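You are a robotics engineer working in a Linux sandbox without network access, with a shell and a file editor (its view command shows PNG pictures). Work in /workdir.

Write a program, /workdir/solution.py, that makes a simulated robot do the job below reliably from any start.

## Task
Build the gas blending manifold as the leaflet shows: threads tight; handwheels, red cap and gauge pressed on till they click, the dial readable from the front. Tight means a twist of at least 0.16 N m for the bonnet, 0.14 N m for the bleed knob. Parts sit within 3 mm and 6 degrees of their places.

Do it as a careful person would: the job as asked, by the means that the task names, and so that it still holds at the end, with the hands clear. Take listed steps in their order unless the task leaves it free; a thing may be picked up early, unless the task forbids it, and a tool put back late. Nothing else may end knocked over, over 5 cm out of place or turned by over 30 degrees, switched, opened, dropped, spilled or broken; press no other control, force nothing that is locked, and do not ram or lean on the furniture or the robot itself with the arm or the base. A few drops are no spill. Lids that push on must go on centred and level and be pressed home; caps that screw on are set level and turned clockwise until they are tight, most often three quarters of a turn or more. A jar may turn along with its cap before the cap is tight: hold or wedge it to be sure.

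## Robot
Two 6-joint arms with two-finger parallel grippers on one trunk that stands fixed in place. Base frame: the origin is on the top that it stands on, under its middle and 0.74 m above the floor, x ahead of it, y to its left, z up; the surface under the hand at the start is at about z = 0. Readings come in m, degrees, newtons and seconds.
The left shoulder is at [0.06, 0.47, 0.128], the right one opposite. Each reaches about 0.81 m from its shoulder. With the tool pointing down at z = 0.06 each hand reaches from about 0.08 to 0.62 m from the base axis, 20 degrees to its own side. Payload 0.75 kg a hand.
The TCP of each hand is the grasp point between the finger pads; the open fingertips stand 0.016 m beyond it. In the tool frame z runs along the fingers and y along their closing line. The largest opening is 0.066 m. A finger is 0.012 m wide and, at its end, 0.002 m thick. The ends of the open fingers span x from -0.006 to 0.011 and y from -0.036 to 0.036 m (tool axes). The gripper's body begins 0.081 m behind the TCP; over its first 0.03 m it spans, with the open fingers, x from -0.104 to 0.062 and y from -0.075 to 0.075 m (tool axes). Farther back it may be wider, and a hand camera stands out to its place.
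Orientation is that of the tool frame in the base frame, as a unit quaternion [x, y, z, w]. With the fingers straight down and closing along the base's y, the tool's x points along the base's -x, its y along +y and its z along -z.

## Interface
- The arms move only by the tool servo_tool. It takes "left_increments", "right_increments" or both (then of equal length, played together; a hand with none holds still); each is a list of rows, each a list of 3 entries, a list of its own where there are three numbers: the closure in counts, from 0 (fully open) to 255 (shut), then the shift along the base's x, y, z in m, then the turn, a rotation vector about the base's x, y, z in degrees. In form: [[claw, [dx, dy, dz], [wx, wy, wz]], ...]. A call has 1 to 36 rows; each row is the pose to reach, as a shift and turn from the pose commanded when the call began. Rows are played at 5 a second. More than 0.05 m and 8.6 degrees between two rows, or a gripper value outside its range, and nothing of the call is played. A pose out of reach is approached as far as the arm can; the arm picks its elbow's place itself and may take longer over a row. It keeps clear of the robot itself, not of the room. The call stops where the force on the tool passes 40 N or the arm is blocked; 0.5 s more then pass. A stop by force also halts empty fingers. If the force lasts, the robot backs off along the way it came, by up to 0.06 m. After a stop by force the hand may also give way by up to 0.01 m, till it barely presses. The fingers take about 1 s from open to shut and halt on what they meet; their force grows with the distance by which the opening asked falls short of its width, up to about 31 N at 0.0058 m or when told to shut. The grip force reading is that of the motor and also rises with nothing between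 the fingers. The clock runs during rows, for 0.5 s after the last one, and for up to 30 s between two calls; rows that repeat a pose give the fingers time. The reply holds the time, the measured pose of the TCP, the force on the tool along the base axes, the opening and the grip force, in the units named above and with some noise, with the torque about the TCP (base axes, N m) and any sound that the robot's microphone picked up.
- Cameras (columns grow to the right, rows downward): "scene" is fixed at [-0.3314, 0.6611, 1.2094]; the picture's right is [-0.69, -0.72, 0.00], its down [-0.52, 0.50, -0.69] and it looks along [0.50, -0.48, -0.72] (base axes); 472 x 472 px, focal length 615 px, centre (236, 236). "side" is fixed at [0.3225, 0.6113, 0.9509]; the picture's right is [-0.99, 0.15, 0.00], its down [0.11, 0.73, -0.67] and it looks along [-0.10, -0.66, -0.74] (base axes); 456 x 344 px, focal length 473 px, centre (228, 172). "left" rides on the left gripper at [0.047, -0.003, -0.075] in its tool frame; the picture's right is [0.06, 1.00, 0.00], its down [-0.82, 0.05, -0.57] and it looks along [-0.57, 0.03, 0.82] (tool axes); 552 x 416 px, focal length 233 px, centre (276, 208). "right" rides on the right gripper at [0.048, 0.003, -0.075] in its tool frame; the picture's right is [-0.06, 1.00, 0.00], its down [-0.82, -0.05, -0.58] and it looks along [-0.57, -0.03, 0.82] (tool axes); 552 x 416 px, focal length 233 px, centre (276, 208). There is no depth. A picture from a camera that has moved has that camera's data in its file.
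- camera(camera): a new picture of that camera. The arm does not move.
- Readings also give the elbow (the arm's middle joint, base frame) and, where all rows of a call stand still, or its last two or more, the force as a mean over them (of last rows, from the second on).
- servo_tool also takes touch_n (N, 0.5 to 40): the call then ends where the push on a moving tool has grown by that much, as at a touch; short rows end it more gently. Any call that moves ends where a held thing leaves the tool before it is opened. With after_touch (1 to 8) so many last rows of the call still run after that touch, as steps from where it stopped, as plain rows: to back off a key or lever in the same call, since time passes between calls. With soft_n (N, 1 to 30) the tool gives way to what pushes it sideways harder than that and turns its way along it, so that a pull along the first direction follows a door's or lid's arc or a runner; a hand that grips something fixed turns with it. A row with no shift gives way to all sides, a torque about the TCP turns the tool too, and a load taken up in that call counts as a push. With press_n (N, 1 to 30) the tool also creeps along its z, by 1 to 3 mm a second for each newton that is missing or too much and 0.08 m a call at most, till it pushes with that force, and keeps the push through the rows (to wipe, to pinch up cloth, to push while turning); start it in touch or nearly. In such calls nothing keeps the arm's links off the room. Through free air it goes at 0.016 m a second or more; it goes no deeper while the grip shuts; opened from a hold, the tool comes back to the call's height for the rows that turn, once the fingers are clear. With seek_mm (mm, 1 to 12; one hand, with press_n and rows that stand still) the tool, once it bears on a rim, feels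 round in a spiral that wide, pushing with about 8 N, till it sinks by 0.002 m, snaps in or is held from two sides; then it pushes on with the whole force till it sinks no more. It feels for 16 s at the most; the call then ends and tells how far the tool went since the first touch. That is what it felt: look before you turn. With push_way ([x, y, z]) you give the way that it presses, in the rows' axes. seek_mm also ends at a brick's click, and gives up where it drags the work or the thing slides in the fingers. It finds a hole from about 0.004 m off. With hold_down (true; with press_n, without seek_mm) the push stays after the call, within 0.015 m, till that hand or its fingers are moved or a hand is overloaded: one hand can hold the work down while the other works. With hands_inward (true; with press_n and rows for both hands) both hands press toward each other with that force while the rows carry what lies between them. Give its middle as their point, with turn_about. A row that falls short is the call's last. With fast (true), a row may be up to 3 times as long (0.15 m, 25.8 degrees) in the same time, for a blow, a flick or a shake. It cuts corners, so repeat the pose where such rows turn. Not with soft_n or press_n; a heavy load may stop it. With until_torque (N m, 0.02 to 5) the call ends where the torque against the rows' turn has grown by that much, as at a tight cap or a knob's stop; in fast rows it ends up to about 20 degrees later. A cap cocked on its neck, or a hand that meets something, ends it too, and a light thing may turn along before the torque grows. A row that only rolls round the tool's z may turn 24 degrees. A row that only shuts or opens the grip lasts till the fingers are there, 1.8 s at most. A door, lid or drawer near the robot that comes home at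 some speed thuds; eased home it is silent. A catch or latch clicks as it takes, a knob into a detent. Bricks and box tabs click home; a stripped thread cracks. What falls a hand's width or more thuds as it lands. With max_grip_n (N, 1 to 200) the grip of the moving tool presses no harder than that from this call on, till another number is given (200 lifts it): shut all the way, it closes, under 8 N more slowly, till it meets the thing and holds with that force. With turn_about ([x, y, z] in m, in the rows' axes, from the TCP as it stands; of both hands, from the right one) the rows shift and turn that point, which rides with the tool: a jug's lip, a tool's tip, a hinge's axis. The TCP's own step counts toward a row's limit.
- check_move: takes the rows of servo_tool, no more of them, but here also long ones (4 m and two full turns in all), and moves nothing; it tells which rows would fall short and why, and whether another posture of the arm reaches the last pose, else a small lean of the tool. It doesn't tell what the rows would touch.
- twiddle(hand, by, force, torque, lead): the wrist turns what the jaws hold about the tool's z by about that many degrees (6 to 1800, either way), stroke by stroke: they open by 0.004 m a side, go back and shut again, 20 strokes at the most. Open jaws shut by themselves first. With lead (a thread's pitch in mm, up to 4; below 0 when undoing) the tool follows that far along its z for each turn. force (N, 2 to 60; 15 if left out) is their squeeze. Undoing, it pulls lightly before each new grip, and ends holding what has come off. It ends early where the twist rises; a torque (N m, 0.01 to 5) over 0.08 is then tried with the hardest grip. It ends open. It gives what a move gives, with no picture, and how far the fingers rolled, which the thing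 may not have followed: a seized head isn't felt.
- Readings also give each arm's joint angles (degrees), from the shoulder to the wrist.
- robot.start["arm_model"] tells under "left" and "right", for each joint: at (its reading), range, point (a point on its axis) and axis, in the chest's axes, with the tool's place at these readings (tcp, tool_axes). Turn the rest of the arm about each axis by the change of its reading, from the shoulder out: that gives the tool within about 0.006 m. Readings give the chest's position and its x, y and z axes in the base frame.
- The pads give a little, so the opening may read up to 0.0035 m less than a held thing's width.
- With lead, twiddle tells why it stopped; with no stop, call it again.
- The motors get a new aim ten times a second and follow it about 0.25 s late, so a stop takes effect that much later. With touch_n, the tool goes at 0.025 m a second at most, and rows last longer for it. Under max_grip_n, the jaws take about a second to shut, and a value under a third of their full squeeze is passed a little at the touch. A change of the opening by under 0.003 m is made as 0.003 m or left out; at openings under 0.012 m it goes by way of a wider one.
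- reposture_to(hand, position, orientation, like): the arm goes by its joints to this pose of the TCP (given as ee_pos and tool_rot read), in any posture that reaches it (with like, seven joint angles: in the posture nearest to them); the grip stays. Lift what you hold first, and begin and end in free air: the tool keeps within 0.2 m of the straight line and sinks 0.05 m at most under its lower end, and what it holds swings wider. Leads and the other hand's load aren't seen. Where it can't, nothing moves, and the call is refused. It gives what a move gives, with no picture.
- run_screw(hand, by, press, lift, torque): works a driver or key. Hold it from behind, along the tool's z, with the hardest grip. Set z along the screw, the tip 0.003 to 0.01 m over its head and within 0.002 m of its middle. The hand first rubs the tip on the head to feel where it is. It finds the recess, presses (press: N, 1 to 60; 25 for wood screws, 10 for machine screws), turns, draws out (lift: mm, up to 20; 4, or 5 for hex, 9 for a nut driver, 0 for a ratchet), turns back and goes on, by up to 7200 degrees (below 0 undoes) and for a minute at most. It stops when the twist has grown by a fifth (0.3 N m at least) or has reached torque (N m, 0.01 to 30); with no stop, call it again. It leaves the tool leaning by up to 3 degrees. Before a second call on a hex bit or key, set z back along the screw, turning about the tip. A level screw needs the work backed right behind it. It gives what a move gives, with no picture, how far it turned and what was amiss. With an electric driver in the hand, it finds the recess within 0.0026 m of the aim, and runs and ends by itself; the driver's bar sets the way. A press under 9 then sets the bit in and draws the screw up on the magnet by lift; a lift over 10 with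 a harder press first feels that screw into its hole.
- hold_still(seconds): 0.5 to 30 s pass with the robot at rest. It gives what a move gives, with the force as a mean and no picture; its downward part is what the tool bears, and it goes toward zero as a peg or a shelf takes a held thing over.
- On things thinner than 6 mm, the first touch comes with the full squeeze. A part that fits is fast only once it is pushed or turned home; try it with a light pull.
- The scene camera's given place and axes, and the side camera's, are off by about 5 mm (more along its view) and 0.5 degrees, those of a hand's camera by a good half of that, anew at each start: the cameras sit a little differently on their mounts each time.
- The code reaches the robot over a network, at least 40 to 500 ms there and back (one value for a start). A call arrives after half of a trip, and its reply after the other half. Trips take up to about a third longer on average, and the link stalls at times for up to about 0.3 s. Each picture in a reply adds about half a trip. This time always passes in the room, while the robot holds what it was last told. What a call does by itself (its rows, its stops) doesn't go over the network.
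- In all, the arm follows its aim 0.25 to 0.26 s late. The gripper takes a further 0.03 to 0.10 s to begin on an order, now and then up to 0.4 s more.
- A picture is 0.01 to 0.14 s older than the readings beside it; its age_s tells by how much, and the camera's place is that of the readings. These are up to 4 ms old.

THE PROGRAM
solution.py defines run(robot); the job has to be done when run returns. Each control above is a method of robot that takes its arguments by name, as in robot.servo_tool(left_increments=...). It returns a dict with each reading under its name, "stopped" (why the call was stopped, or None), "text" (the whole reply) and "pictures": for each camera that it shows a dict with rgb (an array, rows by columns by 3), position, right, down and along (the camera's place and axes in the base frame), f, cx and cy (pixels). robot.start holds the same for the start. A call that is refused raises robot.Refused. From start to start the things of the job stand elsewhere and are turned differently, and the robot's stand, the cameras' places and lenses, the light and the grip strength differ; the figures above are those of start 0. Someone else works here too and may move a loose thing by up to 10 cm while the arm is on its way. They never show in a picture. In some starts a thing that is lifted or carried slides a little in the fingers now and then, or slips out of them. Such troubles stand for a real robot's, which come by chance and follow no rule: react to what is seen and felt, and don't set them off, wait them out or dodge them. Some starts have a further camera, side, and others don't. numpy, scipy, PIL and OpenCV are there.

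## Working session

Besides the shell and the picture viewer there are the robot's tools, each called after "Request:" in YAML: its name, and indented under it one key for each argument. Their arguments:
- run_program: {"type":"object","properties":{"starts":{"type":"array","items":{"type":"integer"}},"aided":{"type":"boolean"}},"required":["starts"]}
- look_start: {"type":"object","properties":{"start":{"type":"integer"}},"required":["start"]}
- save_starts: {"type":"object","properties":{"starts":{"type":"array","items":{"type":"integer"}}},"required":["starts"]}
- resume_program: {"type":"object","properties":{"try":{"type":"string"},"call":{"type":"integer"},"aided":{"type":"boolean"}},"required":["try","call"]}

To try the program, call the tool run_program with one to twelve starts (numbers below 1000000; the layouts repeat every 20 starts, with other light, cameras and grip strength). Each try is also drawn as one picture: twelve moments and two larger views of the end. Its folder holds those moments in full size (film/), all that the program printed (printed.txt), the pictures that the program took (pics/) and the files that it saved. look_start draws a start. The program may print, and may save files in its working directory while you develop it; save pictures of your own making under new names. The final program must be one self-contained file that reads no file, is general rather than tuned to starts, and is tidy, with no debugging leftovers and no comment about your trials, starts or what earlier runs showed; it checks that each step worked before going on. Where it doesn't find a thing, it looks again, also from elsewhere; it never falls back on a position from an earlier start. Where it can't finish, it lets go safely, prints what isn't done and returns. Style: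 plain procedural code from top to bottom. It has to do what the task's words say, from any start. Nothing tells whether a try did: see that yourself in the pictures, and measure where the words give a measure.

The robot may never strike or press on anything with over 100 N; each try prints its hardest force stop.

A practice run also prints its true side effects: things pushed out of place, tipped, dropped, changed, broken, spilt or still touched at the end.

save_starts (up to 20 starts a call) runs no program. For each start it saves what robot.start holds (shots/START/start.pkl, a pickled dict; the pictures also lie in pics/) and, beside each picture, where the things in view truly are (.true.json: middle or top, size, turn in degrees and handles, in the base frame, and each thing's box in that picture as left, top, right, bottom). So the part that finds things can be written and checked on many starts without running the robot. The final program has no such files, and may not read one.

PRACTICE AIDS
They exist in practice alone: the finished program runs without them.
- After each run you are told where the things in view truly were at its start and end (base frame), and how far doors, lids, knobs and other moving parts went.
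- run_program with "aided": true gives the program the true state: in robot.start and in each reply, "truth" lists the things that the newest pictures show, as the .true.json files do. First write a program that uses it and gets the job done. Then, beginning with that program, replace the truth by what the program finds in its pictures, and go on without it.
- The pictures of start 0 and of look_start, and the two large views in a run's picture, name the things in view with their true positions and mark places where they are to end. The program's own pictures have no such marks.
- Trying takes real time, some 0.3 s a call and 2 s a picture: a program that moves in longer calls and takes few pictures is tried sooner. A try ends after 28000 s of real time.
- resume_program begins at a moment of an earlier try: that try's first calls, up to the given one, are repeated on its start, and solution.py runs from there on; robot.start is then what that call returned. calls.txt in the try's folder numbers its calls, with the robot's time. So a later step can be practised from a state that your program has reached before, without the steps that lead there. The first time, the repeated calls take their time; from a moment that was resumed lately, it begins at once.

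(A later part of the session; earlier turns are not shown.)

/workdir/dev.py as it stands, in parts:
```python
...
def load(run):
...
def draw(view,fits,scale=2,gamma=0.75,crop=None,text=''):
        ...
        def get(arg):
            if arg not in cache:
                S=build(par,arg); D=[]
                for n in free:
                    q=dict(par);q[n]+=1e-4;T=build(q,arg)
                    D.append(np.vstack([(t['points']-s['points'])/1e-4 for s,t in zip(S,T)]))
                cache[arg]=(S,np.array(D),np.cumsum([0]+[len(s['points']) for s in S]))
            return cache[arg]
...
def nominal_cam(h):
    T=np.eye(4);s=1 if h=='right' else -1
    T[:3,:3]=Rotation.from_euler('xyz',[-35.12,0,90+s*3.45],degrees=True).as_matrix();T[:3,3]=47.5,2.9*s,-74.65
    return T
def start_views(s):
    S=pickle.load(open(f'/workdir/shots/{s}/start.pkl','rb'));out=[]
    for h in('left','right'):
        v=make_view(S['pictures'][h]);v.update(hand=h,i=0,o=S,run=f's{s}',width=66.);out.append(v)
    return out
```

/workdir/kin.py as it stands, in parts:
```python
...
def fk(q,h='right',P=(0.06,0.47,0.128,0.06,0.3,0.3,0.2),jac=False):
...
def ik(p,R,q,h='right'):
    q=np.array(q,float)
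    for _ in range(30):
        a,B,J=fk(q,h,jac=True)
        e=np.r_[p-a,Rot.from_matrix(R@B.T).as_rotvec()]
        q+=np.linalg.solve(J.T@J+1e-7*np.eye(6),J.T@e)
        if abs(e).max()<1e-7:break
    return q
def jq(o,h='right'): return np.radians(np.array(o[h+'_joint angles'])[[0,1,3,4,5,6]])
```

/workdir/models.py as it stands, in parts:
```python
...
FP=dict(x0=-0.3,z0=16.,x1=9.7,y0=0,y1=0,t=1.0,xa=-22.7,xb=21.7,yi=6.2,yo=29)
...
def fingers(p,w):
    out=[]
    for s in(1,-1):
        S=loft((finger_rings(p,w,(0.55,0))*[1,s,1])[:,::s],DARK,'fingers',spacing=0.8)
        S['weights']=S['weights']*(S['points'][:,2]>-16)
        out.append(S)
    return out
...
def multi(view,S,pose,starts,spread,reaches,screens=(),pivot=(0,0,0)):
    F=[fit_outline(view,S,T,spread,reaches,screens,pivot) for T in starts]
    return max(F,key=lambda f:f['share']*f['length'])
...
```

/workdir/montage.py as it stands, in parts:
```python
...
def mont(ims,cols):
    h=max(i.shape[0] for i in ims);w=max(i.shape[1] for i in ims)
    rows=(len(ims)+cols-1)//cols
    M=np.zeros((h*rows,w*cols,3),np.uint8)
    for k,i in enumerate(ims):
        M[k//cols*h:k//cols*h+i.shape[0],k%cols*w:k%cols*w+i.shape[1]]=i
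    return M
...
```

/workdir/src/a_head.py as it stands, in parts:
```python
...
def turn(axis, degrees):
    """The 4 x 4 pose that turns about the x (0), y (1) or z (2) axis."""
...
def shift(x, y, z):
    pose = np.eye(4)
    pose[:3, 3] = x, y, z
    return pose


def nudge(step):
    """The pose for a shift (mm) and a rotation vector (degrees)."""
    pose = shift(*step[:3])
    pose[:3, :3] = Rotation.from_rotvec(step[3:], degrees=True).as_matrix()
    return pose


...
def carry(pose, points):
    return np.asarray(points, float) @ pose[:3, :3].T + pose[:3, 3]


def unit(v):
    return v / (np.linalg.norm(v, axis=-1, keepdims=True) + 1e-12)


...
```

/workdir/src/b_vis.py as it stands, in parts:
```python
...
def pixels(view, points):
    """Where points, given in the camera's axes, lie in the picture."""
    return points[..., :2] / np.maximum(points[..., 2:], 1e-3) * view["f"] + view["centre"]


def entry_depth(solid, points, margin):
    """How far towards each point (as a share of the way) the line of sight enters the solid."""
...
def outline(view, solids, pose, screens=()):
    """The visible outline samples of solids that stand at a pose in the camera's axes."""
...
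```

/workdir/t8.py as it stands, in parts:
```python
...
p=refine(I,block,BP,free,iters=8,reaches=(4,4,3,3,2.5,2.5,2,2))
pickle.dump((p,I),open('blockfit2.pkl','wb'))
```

View /workdir/v/a.png

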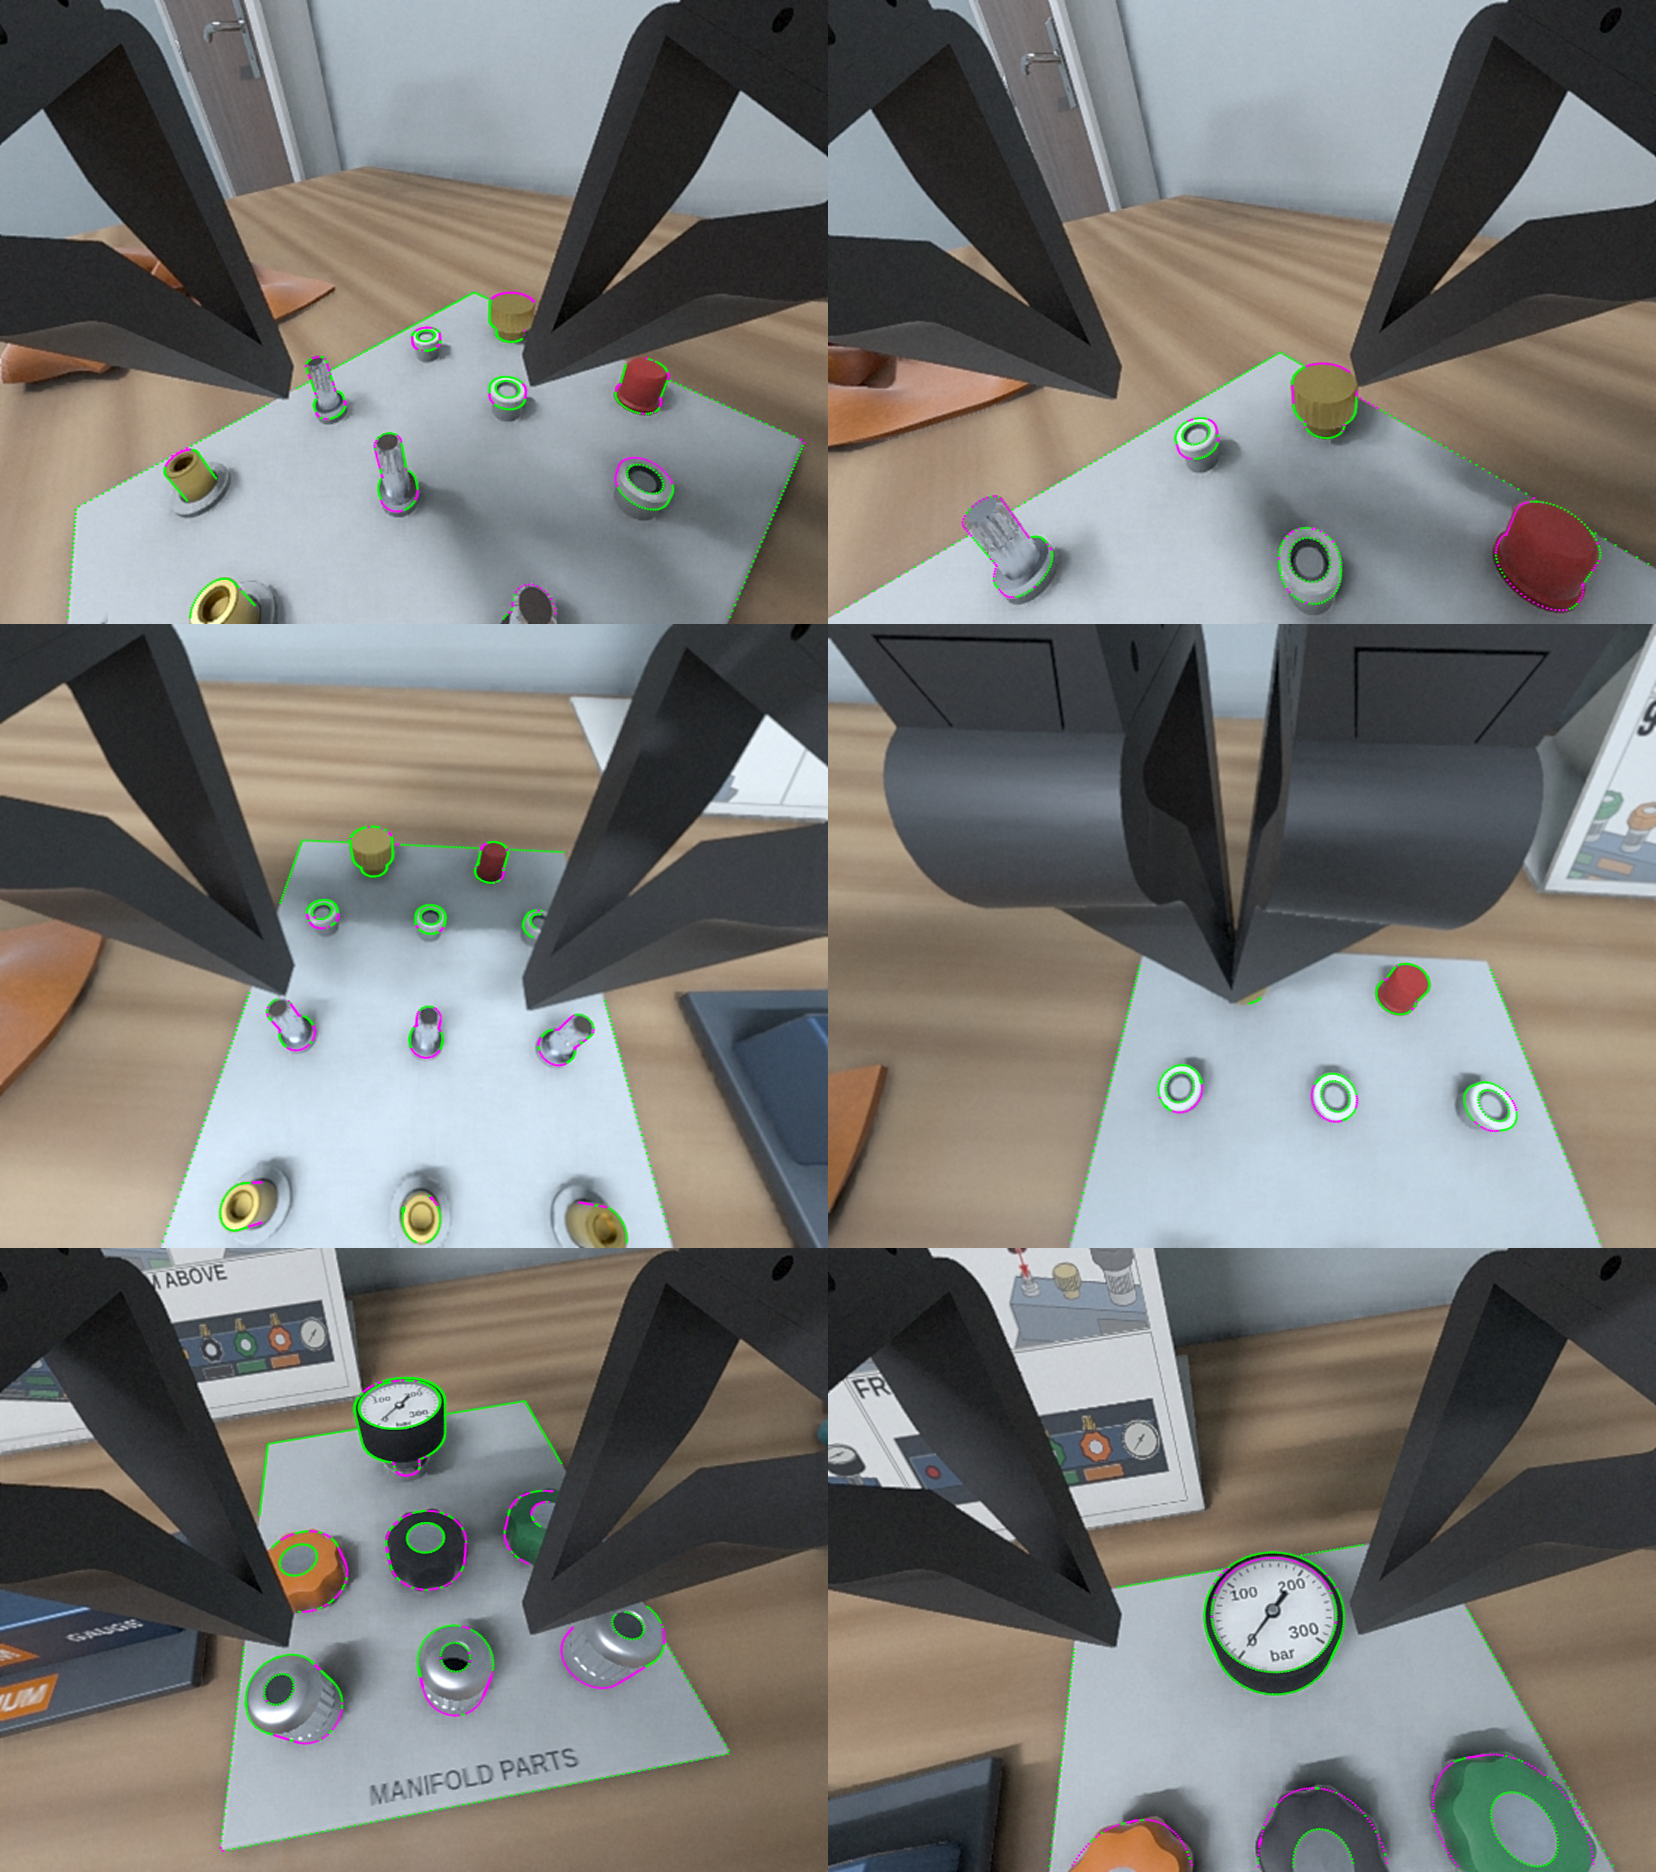

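```bash
cd /workdir && cat > t9.py <<'EOF'
from models import *
p,I,p2,I2=pickle.load(open('matfit.pkl','rb'))
ims=[]
for J,pts,R in [(I,[(-70,y,17) for y in(-55,0,55)],16),(I,[(-12,y,22) for y in(-55,0,55)],20),(I,[(48,y,17) for y in(-55,0,55)],14),(I,[(94,35,19)],18),(I2,[(-70,y,25) for y in(-62,0,62)],24),(I2,[(68,0,30)],36)]:
    c=[]
    for i in J:
      for pt in pts:
        P=carry(i['pose'],pt);px=pixels(i['view'],P)
        if P[2]>20 and 20<px[0]<530 and 20<px[1]<390 and all(entry_depth(s,P[None],5)[0]>1 for s in i['screens']):
            d=unit(inv(i['pose'])[:3,3]-pt);c.append((P[2],d[2],px,i))
    c.sort(key=lambda x:x[0]+160*x[1])
    c2=sorted(c,key=lambda x:x[0]-60*x[1])
    for z,e,px,i in c[:8:2]+c2[:4:2]:
        r=int(R*232/z)
        im=draw(i['view'],[],120/r,crop=(*px,r),text=f"{i['s']} {z:.0f} {np.degrees(np.arcsin(e)):.0f}")
        ims.append(cv2.resize(im,(240,240)))
cv2.imwrite('v/a.png',mont(ims,6))
EOF
python t9.py
```

```text
(no output)
```

View /workdir/v/a.png

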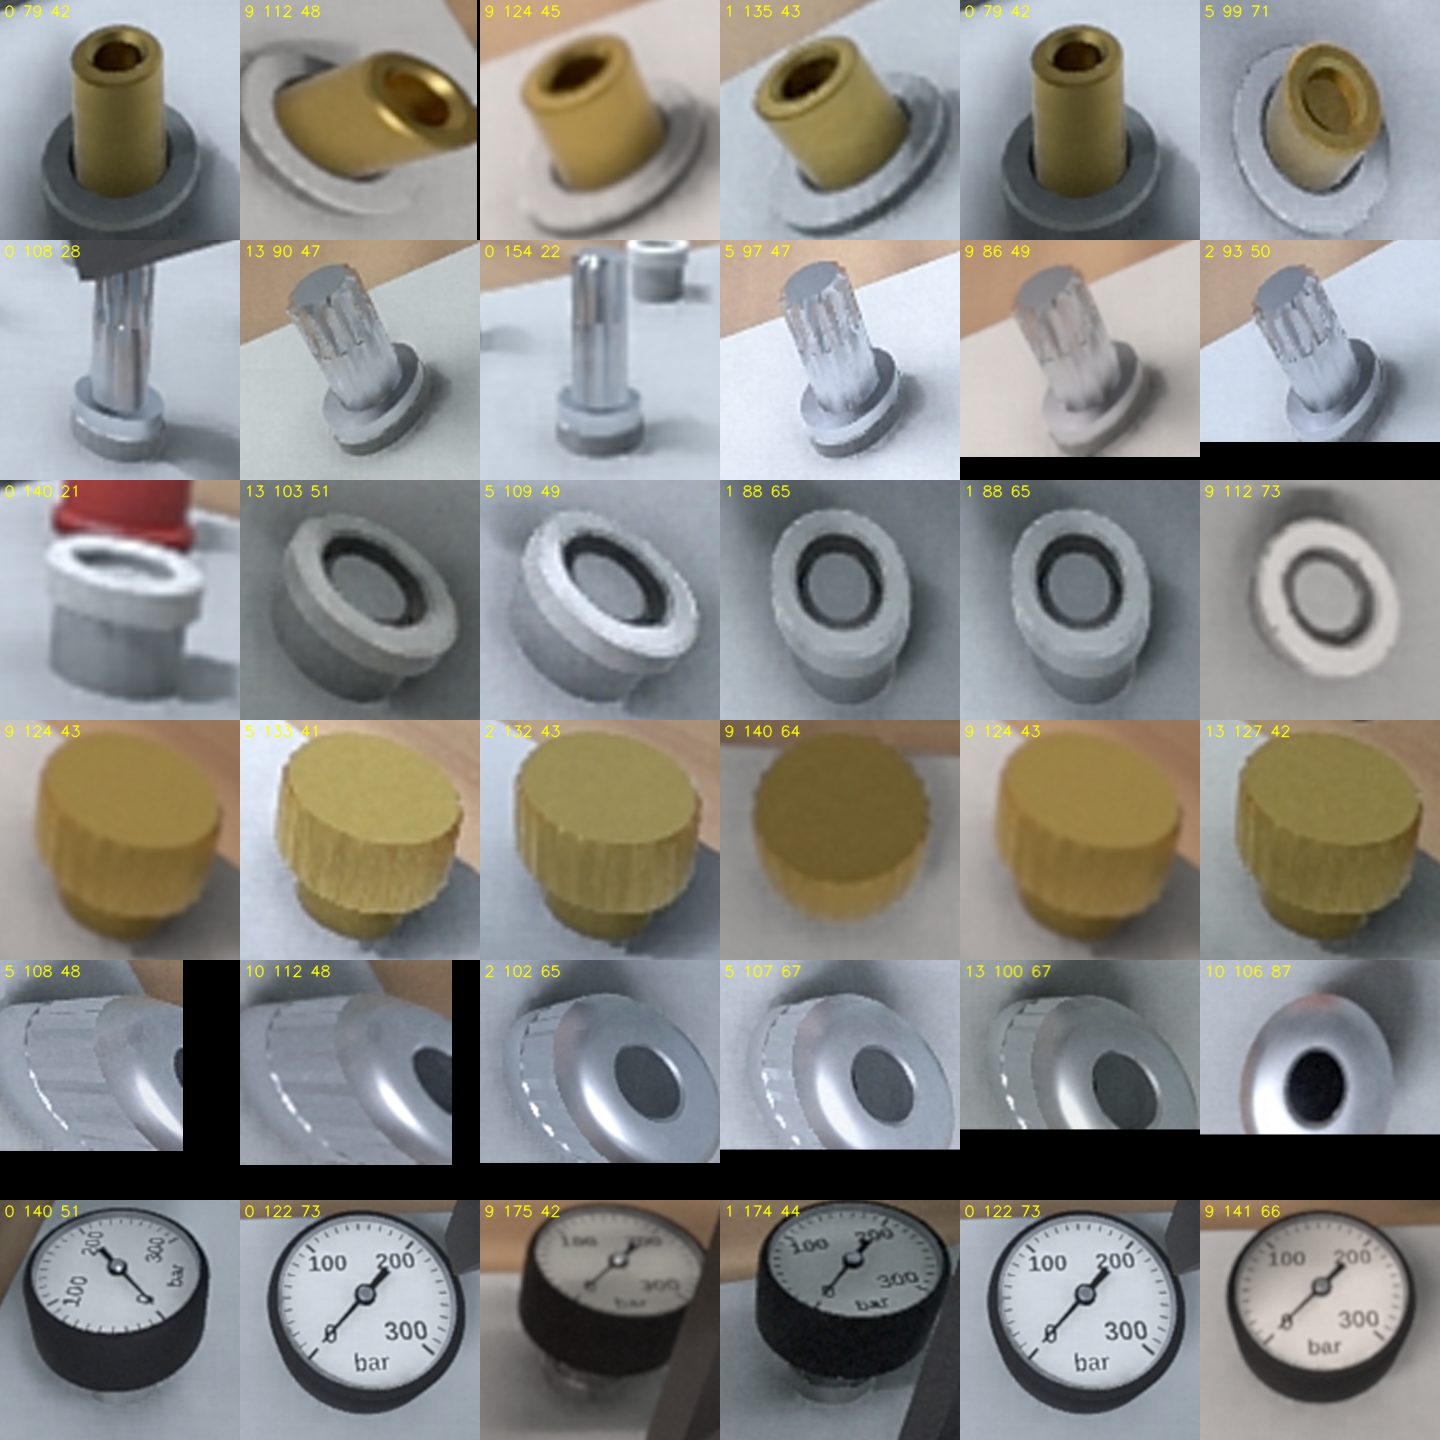

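```bash
cd /workdir && cat >> src/b_vis.py <<'EOF'


def outline_scores(view, line, moves, blur):
    """The share of an outline that lies near edges after each of many moves (in the camera's axes)."""
    if blur not in view:
        soft = cv2.GaussianBlur(view["smooth"], (0, 0), blur)
        slopes = np.stack(np.gradient(soft, axis=(1, 0)), axis=2)
        view[blur] = slopes * (2.5 * np.hypot(blur, 1) / (12 + soft.mean(2)))[..., None, None]
    height, width = view["rgb"].shape[:2]
    ends = line["points"] + 0.002 * line["points"][:, 2:] * np.c_[line["normals"], 0 * line["weights"]]
    scores = []
    for some in np.array_split(moves, len(moves) * len(ends) // 200000 + 1):
        at, out = (pixels(view, p @ some[:, :3, :3].transpose(0, 2, 1) + some[:, None, :3, 3])
                   for p in (line["points"], ends))
        column, row = np.rint(at).astype(int).transpose(2, 0, 1)
        inside = (column >= 0) & (column < width) & (row >= 0) & (row < height)
        slope = view[blur][row.clip(0, height - 1), column.clip(0, width - 1)]
        change = np.einsum("mpdc,mpd->mpc", slope, unit(at - out))
        strength = np.where(line["tints"].any(1), (change * line["tints"]).sum(2),
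                            np.linalg.norm(change, axis=2) / 2.5)
        scores.append((inside * strength / (np.abs(strength) + 0.2)) @ line["weights"])
    return np.concatenate(scores) / line["weights"].sum()
EOF
cat >> models.py <<'EOF'
def calib(v):
    T=inv(nominal_cam(v['hand']));S=fingers(FP,v['width'])
    l=outline(v,S,T);g=np.arange(-9,9.1,1.5)
    mv=np.array([shift(x,y,z) for x in g for y in g for z in g[::2]])
    sc=outline_scores(v,l,mv,2.0)
    return multi(v,S,T,[mv[k]@T for k in np.argsort(-sc)[:3]],(5,5,5,.3,.3,.3),(5,3,2))
EOF
cat > t11.py <<'EOF'
from models import *
import time
cams={};ims=[];items=[]
for s in range(20):
    for v in start_views(s):
        t=time.time();f=calib(v);cams[s,v['hand']]=f['pose']
        items.append(dict(view=v,pose=f['pose'],arg=66.))
        print(s,v['hand'],round(f['share'],2),gap(nominal_cam(v['hand']),inv(f['pose'])),np.sqrt(np.diag(f['covariance'])),round(time.time()-t,2))
        if f['share']<0.72: ims.append(draw(v,[f],1,text=str(s)))
if ims: cv2.imwrite('v/a.png',mont(ims[:6],3))
EOF
python t11.py
```

```text
0 left 0.91 [ 5.15 -0.52 -5.09 -0.03 -0.1  -0.09] [0.08 0.08 0.18 0.2  0.24 0.07] 0.51
0 right 0.85 [-2.74 -0.99  0.65  0.1   0.06 -0.04] [0.08 0.08 0.16 0.19 0.22 0.07] 0.47
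1 left 0.9 [ 1.66 -2.09  2.13  0.02  0.03 -0.07] [0.08 0.07 0.16 0.19 0.23 0.06] 0.49
1 right 0.85 [-1.08 -1.26  0.09  0.25 -0.04 -0.21] [0.08 0.08 0.16 0.19 0.23 0.07] 0.28
2 left 0.86 [ 2.39  2.13  0.51 -0.01 -0.09  0.02] [0.08 0.08 0.17 0.2  0.24 0.07] 0.23
2 right 0.78 [ 2.56  1.07  0.05 -0.04  0.06  0.24] [0.09 0.08 0.18 0.19 0.24 0.07] 0.23
3 left 0.84 [-0.19 -1.54 -2.77  0.   -0.14 -0.1 ] [0.08 0.08 0.17 0.19 0.23 0.07] 0.45
3 right 0.85 [ 1.67  0.63 -0.51  0.03  0.09  0.15] [0.08 0.08 0.17 0.19 0.23 0.07] 0.22
4 left 0.87 [ 0.91 -0.31  1.5  -0.12 -0.1  -0.02] [0.08 0.08 0.16 0.19 0.23 0.07] 0.41
4 right 0.85 [ 1.77  1.16 -3.09  0.02 -0.02  0.11] [0.08 0.08 0.18 0.19 0.24 0.07] 0.36
5 left 0.91 [-1.12  2.38  0.38 -0.05  0.02 -0.19] [0.08 0.07 0.16 0.18 0.23 0.06] 0.42
5 right 0.86 [ 3.33  1.92 -3.86  0.23  0.07 -0.04] [0.09 0.08 0.19 0.2  0.24 0.07] 0.23
6 left 0.9 [-1.34 -2.27  2.2  -0.14  0.13  0.06] [0.08 0.07 0.16 0.18 0.23 0.06] 0.19
6 right 0.84 [-2.68  0.85  0.36 -0.1   0.17  0.24] [0.08 0.08 0.16 0.19 0.23 0.07] 0.19
7 left 0.89 [ 2.43 -1.56 -5.38 -0.07 -0.02 -0.01] [0.08 0.08 0.18 0.2  0.24 0.07] 0.2
7 right 0.88 [-0.36 -0.71  0.35 -0.19 -0.07  0.32] [0.08 0.08 0.16 0.18 0.23 0.06] 0.19
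8 left 0.91 [-0.29 -1.47  3.95 -0.07 -0.11  0.01] [0.08 0.07 0.15 0.18 0.23 0.06] 0.21
8 right 0.75 [ 1.81 -2.93 -0.63  0.08  0.04  0.17] [0.09 0.08 0.19 0.19 0.24 0.07] 0.19
9 left 0.9 [-3.86  0.38  3.82  0.03 -0.13 -0.26] [0.08 0.07 0.14 0.18 0.22 0.06] 0.2
9 right 0.8 [-1.78 -3.01  1.69  0.02  0.2   0.07] [0.08 0.08 0.16 0.18 0.23 0.07] 0.19
10 left 0.89 [-1.2   1.55 -1.3  -0.07 -0.   -0.21] [0.08 0.08 0.16 0.19 0.23 0.07] 0.19
10 right 0.8 [ 4.71  0.55 -4.6   0.01 -0.    0.08] [0.09 0.09 0.19 0.2  0.25 0.07] 0.18
11 left 0.88 [-1.   -1.38  4.43 -0.16  0.04  0.15] [0.08 0.07 0.15 0.18 0.23 0.06] 0.18
11 right 0.8 [ 1.39 -0.15  0.07  0.08 -0.06  0.07] [0.08 0.08 0.17 0.2  0.24 0.07] 0.18
12 left 0.91 [ 3.83 -0.01 -4.66 -0.02 -0.01 -0.17] [0.08 0.08 0.18 0.2  0.24 0.07] 0.18
12 right 0.79 [-1.88 -0.76 -0.7   0.01 -0.01  0.02] [0.09 0.08 0.17 0.2  0.24 0.07] 0.19
13 left 0.87 [-0.81  1.07  1.37 -0.2   0.05 -0.1 ] [0.08 0.08 0.16 0.18 0.23 0.07] 0.19
13 right 0.77 [ 0.28 -0.85  2.39 -0.01 -0.05  0.04] [0.08 0.08 0.16 0.21 0.24 0.07] 0.19
14 left 0.92 [ 4.26 -0.35 -0.38 -0.13 -0.04 -0.06] [0.08 0.08 0.17 0.19 0.24 0.07] 0.19
14 right 0.82 [-1.68  1.96  0.9   0.24 -0.07 -0.26] [0.08 0.08 0.16 0.19 0.23 0.07] 0.19
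15 left 0.91 [ 1.86 -0.08  0.18 -0.12 -0.01  0.06] [0.08 0.08 0.16 0.19 0.23 0.06] 0.19
15 right 0.82 [-4.15  3.22  0.64 -0.09 -0.04  0.35] [0.08 0.08 0.16 0.18 0.22 0.07] 0.2
16 left 0.89 [ 2.47  3.91 -1.64  0.08  0.16 -0.15] [0.08 0.08 0.17 0.19 0.24 0.07] 0.2
16 right 0.84 [ 0.42 -1.17  2.42  0.1   0.05 -0.17] [0.08 0.08 0.16 0.19 0.23 0.07] 0.2
17 left 0.92 [-0.22 -1.67 -4.18 -0.05  0.02 -0.06] [0.08 0.08 0.17 0.19 0.23 0.07] 0.2
17 right 0.83 [ 2.46 -1.15 -3.44  0.05  0.07 -0.01] [0.09 0.08 0.18 0.2  0.24 0.07] 0.2
18 left 0.75 [ 2.94 -0.46 -2.3   0.03  0.13 -0.21] [0.09 0.09 0.19 0.21 0.25 0.07] 0.19
18 right 0.89 [-0.64  2.7  -2.59 -0.   -0.03  0.01] [0.08 0.08 0.17 0.19 0.23 0.07] 0.2
19 left 0.91 [ 2.17 -0.32 -6.07 -0.09 -0.08 -0.19] [0.08 0.08 0.18 0.2  0.24 0.07] 0.2
19 right 0.84 [ 4.74  3.45 -4.87 -0.03  0.11  0.17] [0.09 0.08 0.19 0.2  0.24 0.07] 0.2
```

```bash
cd /workdir && cat > t12.py <<'EOF'
from models import *
from kin import fk,ik,jq
from scipy.optimize import least_squares
p,I=pickle.load(open('blockfit2.pkl','rb'));pv,Iv,po,Io=pickle.load(open('matfit.pkl','rb'))
import json
for s in (0,1,2,5,9,10,13):
    cam=calib(start_views(s)[1])['pose']
    J=[i for i in I+Iv+Io if i['s']==s and i['view']['hand']=='right' and i['fit']['share']>0.5]
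    J.sort(key=lambda i:i['view']['i'])
    names=['block','valve','other']
    W0={n:[i['W'] for i in I+Iv+Io if i['s']==s and i['arg']==n][0] for n in names}
    def res(x,mode,pr=True):
        out=[]
        for i in J:
            q=i['q'];P,R,Jc=fk(q,jac=True)
            g=np.array([0,Jc[2,1],Jc[2,2],Jc[2,3],Jc[2,4],0])
            dq=np.radians(x[:6])
            if mode>=1: dq=dq+np.radians(x[15:21])*g/0.3
            P,R=fk(q+dq);T=np.eye(4);T[:3,:3]=R;T[:3,3]=P*1000
            if mode>=2: T=T@nudge(x[21:27])
            k=names.index(i['arg']);W=W0[i['arg']]@shift(x[6+3*k],x[7+3*k],0)@turn(2,x[8+3*k])
            Tt=W@inv(i['pose'])@cam
            out.append(gap(T,Tt)/[1,1,1,.3,.3,.3])
        return np.r_[np.ravel(out),x[:6]/3,x[6:15]/30,x[15:21]/2,x[21:27]/2] if pr else np.array(out)*[1,1,1,.3,.3,.3]
    for mode in(0,1,2):
        r=least_squares(res,np.zeros(27),args=(mode,));e=res(r.x,mode,False)
        print(s,mode,len(J),'rms',np.sqrt((e**2).mean(0)),'dq',r.x[:6],'obj',r.x[6:15] if mode==1 else '',r.x[15:21] if mode else '',r.x[21:] if mode==2 else '')
        if s==1 and mode==1: print(np.c_[[i['view']['i'] for i in J],e,np.degrees([i['q'] for i in J])])
EOF
python t12.py
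```

```text
0 0 26 rms [0.59 0.56 0.35 0.14 0.27 0.04] dq [-0.27 -0.5   0.48  0.76  0.2  -2.02] obj   
0 1 26 rms [0.57 0.56 0.32 0.15 0.27 0.04] dq [-0.29 -0.17  0.14  0.76  0.22 -2.08] obj [-1.65  0.21  0.2  -2.73 -0.86  0.23 -2.28  0.68 -0.1 ] [ 0.    0.17 -0.2   0.16  0.61  0.  ] 
0 2 26 rms [0.39 0.26 0.27 0.15 0.26 0.03] dq [-0.24 -0.14 -0.15  0.74  0.38 -1.44] obj  [ 0.    0.17 -0.4  -0.88  0.18 -0.  ] [-1.29  0.17  0.37 -0.06 -0.09 -0.64]
1 0 18 rms [0.32 0.72 0.51 0.19 0.32 0.04] dq [-1.39 -0.24  0.04  4.47  2.2   2.6 ] obj   
1 1 18 rms [0.31 0.67 0.52 0.19 0.32 0.04] dq [-1.39 -0.05  0.12  4.48  2.23  2.56] obj [-7.38  4.3   0.2  -7.84  3.06 -0.11 -9.23  4.36 -0.11] [-0.    0.05  0.23  0.44  0.02  0.  ] 
[[  2.    -0.54  -1.59   0.07   0.04  -0.24  -0.06  39.32  -2.59  88.93  -0.28  94.06  39.36]
 [  4.     0.56  -0.33   0.17   0.03  -0.36   0.01  28.42  -7.32 121.38  -0.33  66.18  28.59]
 [  6.     0.4   -0.24   0.62  -0.02  -0.36   0.04  44.72   4.99 107.06  -0.28  68.13  44.85]
 [  8.     0.4   -0.33   0.57  -0.16  -0.39   0.02  52.6   15.74  92.42  -0.39  72.15  52.79]
 [ 10.     0.04   0.85   0.68   0.15  -0.45   0.01  53.25   2.94 113.02  -6.33  45.42  17.04]
 [ 12.     0.05   0.78   0.41   0.17  -0.37   0.07  36.96 -12.76 129.57   1.61  43.32  -4.08]
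 [ 14.    -0.43   1.12  -0.13   0.2   -0.07  -0.01  27.78  -7.68 121.99   0.93  66.38 -62.69]
 [ 16.    -0.5    1.15   0.07   0.17  -0.11   0.05  45.81   5.98 105.26   0.81  69.3  -44.63]
 [ 18.     0.23   0.13   0.5   -0.25   0.28   0.02  62.15  20.5   80.54  -0.5   64.74   2.15]
 [ 20.    -0.09   0.13   0.36  -0.18   0.19  -0.09  70.91  30.    77.15  -3.32  58.97  12.15]
 [ 22.    -0.13  -0.21  -0.11  -0.23   0.28  -0.    65.18  30.34  77.45  -3.09  47.14   6.78]
 [ 24.    -0.    -0.05  -0.73  -0.01   0.2    0.07  61.35  41.1   61.78  -0.97  47.87   1.93]
 [ 27.     0.02  -0.44  -0.43   0.23   0.42  -0.04 -14.16 -20.83 120.06   0.12  80.72 -14.26]
 [ 29.     0.05   0.06  -0.23   0.25   0.55  -0.03 -17.85 -23.71 141.62   0.21  62.24 -18.13]
 [ 31.     0.33   0.06  -0.29   0.33   0.43  -0.01  -2.75 -13.35 134.11   0.17  59.62  -2.94]
 [ 33.    -0.4    0.32  -0.74   0.21   0.09   0.07 -10.54  -0.99 118.57   0.2   62.64 -10.74]
 [ 36.    -0.08  -0.7   -0.87   0.18  -0.18  -0.03  14.56 -14.78 111.71   0.05  83.86  14.45]
 [ 38.     0.1   -0.71  -0.91   0.19  -0.16  -0.02  14.56 -14.83 111.67   0.06  83.86  14.45]]
1 2 18 rms [0.24 0.29 0.46 0.18 0.29 0.04] dq [-1.3  -0.21 -0.13  4.26  2.48  1.89] obj  [ 0.    0.    0.02  0.17 -0.03  0.  ] [-1.27 -0.33  0.85 -0.26 -0.09  0.84]
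2 0 18 rms [0.46 0.79 0.58 0.13 0.36 0.05] dq [-0.08 -0.59  0.44  1.02 -1.46  2.51] obj   
2 1 18 rms [0.49 0.65 0.51 0.14 0.36 0.06] dq [-0.09 -0.09  0.21  1.04 -1.41  2.4 ] obj [ 2.99  2.96 -0.03  1.59  1.54 -0.01  2.78  3.26 -0.07] [ 0.    0.18  0.09 -0.65 -0.01  0.  ] 
2 2 18 rms [0.33 0.28 0.47 0.17 0.3  0.06] dq [ 0.   -0.4  -0.03  0.75 -1.25  1.81] obj  [ 0.    0.08 -0.17 -0.61  0.13  0.  ] [-1.21 -0.25  1.23 -0.31  0.08  0.8 ]
5 0 18 rms [0.49 0.39 0.43 0.12 0.29 0.05] dq [ 0.49 -0.34  0.53 -1.69 -0.89 -2.2 ] obj   
5 1 18 rms [0.49 0.39 0.45 0.11 0.29 0.05] dq [ 0.49 -0.54  0.78 -1.7  -0.91 -2.16] obj [ 1.34 -2.54 -0.4   0.37 -3.42  0.05 -0.64 -2.68 -0.  ] [-0.   -0.09  0.15 -0.03 -0.12  0.  ] 
5 2 18 rms [0.33 0.17 0.45 0.11 0.29 0.05] dq [ 0.5  -0.66  0.51 -1.73 -0.76 -1.47] obj  [ 0.   -0.12 -0.07 -0.23 -0.05  0.  ] [-1.02 -0.04  0.81 -0.04 -0.02 -0.65]
9 0 16 rms [0.63 0.67 0.64 0.3  0.41 0.09] dq [ 0.78  0.28 -0.1  -2.7  -1.3   0.82] obj   
9 1 16 rms [0.61 0.32 0.42 0.27 0.39 0.09] dq [ 0.8  -0.94  0.73 -2.75 -1.36  1.09] obj [ 2.91 -3.7  -0.12  2.24 -3.81  0.1   1.07 -3.47  0.16] [ 0.   -0.55  0.2   1.24  0.04  0.  ] 
9 2 16 rms [0.57 0.31 0.43 0.24 0.38 0.1 ] dq [ 0.83 -0.9   0.61 -2.87 -1.07  0.83] obj  [ 0.   -0.52  0.19  0.95 -0.24  0.  ] [-0.47 -0.01  0.45 -0.16 -0.24  0.37]
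10 0 18 rms [0.63 0.43 0.6  0.1  0.39 0.07] dq [ 0.76 -0.06  0.05 -2.74 -0.43  0.78] obj   
10 1 18 rms [0.63 0.44 0.63 0.09 0.37 0.07] dq [ 0.76 -0.29  0.36 -2.75 -0.46  0.81] obj [ 1.88 -3.85 -0.51  1.42 -4.73 -0.17 -0.24 -3.41 -0.23] [ 0.   -0.1   0.19 -0.42 -0.32  0.  ] 
10 2 18 rms [0.49 0.3  0.66 0.12 0.33 0.08] dq [ 0.83 -0.49  0.16 -2.94 -0.29  0.66] obj  [ 0.   -0.16  0.03 -0.46 -0.3   0.  ] [-0.84 -0.21  1.08 -0.22  0.03  0.29]
13 0 18 rms [0.43 0.41 0.49 0.11 0.33 0.05] dq [ 0.03 -0.19  0.27 -0.7   0.22 -0.35] obj   
13 1 18 rms [0.42 0.4  0.5  0.11 0.33 0.05] dq [ 0.03 -0.33  0.46 -0.7   0.21 -0.32] obj [-0.88 -1.19 -0.44 -1.12 -0.99 -0.22 -3.55 -0.55 -0.23] [ 0.   -0.07  0.11  0.21 -0.    0.  ] 
13 2 18 rms [0.33 0.15 0.51 0.1  0.28 0.06] dq [ 0.09 -0.35  0.29 -0.87  0.5  -0.14] obj  [ 0.   -0.06  0.01 -0.13 -0.19 -0.  ] [-0.97 -0.22  0.5  -0.21 -0.23 -0.06]
```

```bash
cd /workdir && cat > t13.py <<'EOF'
from models import *
from kin import fk,ik,jq
import glob
for run in ['003_start0','004_start0']+[f'005_start{s}' for s in(1,2,5,9,10,13)]:
    try: L=pickle.load(open(f'runs/{run}/log.pkl','rb'))
    except Exception as e: print(run,'none'); continue
    X=[];Y=[];Q=[]
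    for n,k,o in L:
        if n=='servo_tool' and 'cmd' in o and 'right_increments' in k:
            if 'out of reach' in o['text']: break
            q=jq(o);p,R,J=fk(q,jac=True)
            q=ik(np.array(o['right_ee_pos']),Rotation.from_quat(o['right_tool_rot']).as_matrix(),q)
            qc=ik(o['cmd'][0],Rotation.from_quat(o['cmd'][1]).as_matrix(),q)
            F=np.r_[o.get('right_mean force',o['right_contact_force']),o['right_moment']]
            X.append(np.degrees(qc-q));Y.append(J.T@F);Q.append(J[2])
    X=np.array(X);Y=np.array(Y);Q=np.array(Q)
    if len(X)<6: continue
    print(run,len(X))
    for j in range(6):
        A=np.c_[X[:,j],np.ones(len(X))];c=np.linalg.lstsq(A,Y[:,j],rcond=None)[0]
        print('  ',j,'Nm/deg %.3f  bias deg %.3f  res %.3f'%(-c[0],-c[1]/c[0],(A@c-Y[:,j]).std()),'range',np.percentile(X[:,j],[10,90]))
print(o['text'])
EOF
python t13.py | head -70; ls runs
```

```text
003_start0 21
   0 Nm/deg -0.141  bias deg -0.099  res 0.188 range [-0.15  0.3 ]
   1 Nm/deg -0.096  bias deg -0.880  res 0.426 range [-0.57  0.8 ]
   2 Nm/deg 3.065  bias deg -0.710  res 1.016 range [-1.36 -0.09]
   3 Nm/deg -0.029  bias deg -0.800  res 0.091 range [-0.62  0.72]
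   4 Nm/deg -1.587  bias deg 0.072  res 0.870 range [-0.25  0.49]
   5 Nm/deg 0.047  bias deg 0.252  res 0.035 range [-0.7   0.59]
004_start0 145
   0 Nm/deg 0.396  bias deg 0.013  res 0.174 range [-0.15  0.18]
   1 Nm/deg 0.192  bias deg 0.642  res 0.565 range [-0.46  0.7 ]
   2 Nm/deg 4.625  bias deg -0.800  res 0.725 range [-1.23 -0.35]
   3 Nm/deg 0.468  bias deg -0.080  res 0.101 range [-0.09  0.02]
   4 Nm/deg -3.011  bias deg 0.276  res 0.868 range [0.07 0.43]
   5 Nm/deg 0.057  bias deg -0.049  res 0.020 range [-0.14  0.26]
005_start1 18
   0 Nm/deg 0.011  bias deg 3.949  res 0.210 range [-0.19  0.4 ]
   1 Nm/deg -0.515  bias deg -0.243  res 0.592 range [-0.33  0.77]
   2 Nm/deg 2.406  bias deg -0.277  res 1.603 range [-1.42  0.25]
   3 Nm/deg 0.079  bias deg 0.313  res 0.072 range [-0.43  0.31]
   4 Nm/deg -0.992  bias deg -0.594  res 1.345 range [-0.44  0.62]
   5 Nm/deg -0.012  bias deg 0.802  res 0.039 range [-0.38  0.69]
005_start2 18
   0 Nm/deg -0.046  bias deg -1.341  res 0.141 range [-0.09  0.49]
   1 Nm/deg -0.278  bias deg -1.004  res 0.797 range [-0.46  0.79]
   2 Nm/deg 3.174  bias deg -0.389  res 1.000 range [-1.58  0.27]
   3 Nm/deg 0.021  bias deg 0.157  res 0.097 range [-0.7   0.15]
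   4 Nm/deg -1.405  bias deg -0.482  res 1.243 range [-0.79  0.39]
   5 Nm/deg 0.030  bias deg -0.116  res 0.036 range [-0.03  0.74]
005_start5 18
   0 Nm/deg 0.067  bias deg -0.517  res 0.149 range [-0.3   0.51]
   1 Nm/deg -0.230  bias deg -0.957  res 0.574 range [-0.27  0.98]
   2 Nm/deg 2.178  bias deg -0.706  res 1.469 range [-1.66 -0.37]
   3 Nm/deg 0.035  bias deg -0.556  res 0.099 range [-0.55  0.32]
   4 Nm/deg -1.081  bias deg -0.139  res 1.118 range [-0.33  0.68]
   5 Nm/deg 0.005  bias deg -0.194  res 0.039 range [-0.31  0.71]
005_start9 18
   0 Nm/deg -0.018  bias deg 0.022  res 0.195 range [-0.22  0.6 ]
   1 Nm/deg -0.010  bias deg -15.868  res 0.601 range [-0.16  0.66]
   2 Nm/deg 2.728  bias deg -0.572  res 1.348 range [-1.53 -0.19]
   3 Nm/deg -0.012  bias deg -1.180  res 0.101 range [-0.68  0.19]
   4 Nm/deg -0.401  bias deg -1.006  res 1.213 range [-0.51  0.47]
   5 Nm/deg 0.005  bias deg -0.923  res 0.028 range [-0.13  0.87]
005_start10 18
   0 Nm/deg 0.132  bias deg -0.430  res 0.155 range [-0.62  0.36]
   1 Nm/deg -0.137  bias deg -1.473  res 0.505 range [-0.23  1.17]
   2 Nm/deg 3.244  bias deg -0.568  res 1.193 range [-1.45 -0.14]
   3 Nm/deg -0.000  bias deg 8.528  res 0.073 range [-0.54  0.54]
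   4 Nm/deg -1.363  bias deg -0.151  res 1.143 range [-0.31  0.65]
   5 Nm/deg 0.008  bias deg -0.050  res 0.032 range [-0.7   0.64]
005_start13 18
   0 Nm/deg 0.044  bias deg 1.446  res 0.158 range [-0.19  0.46]
   1 Nm/deg -0.190  bias deg -1.506  res 0.667 range [-0.5   0.41]
   2 Nm/deg 3.119  bias deg -0.436  res 1.459 range [-1.45  0.1 ]
   3 Nm/deg 0.179  bias deg -0.302  res 0.113 range [-0.71  0.09]
   4 Nm/deg -0.805  bias deg -0.636  res 1.386 range [-0.64  0.58]
   5 Nm/deg 0.013  bias deg -0.014  res 0.037 range [-0.18  0.69]
taken
002_start0
003_start0
004_start0
005_start1
005_start10
005_start13
005_start2
005_start5
005_start9
```

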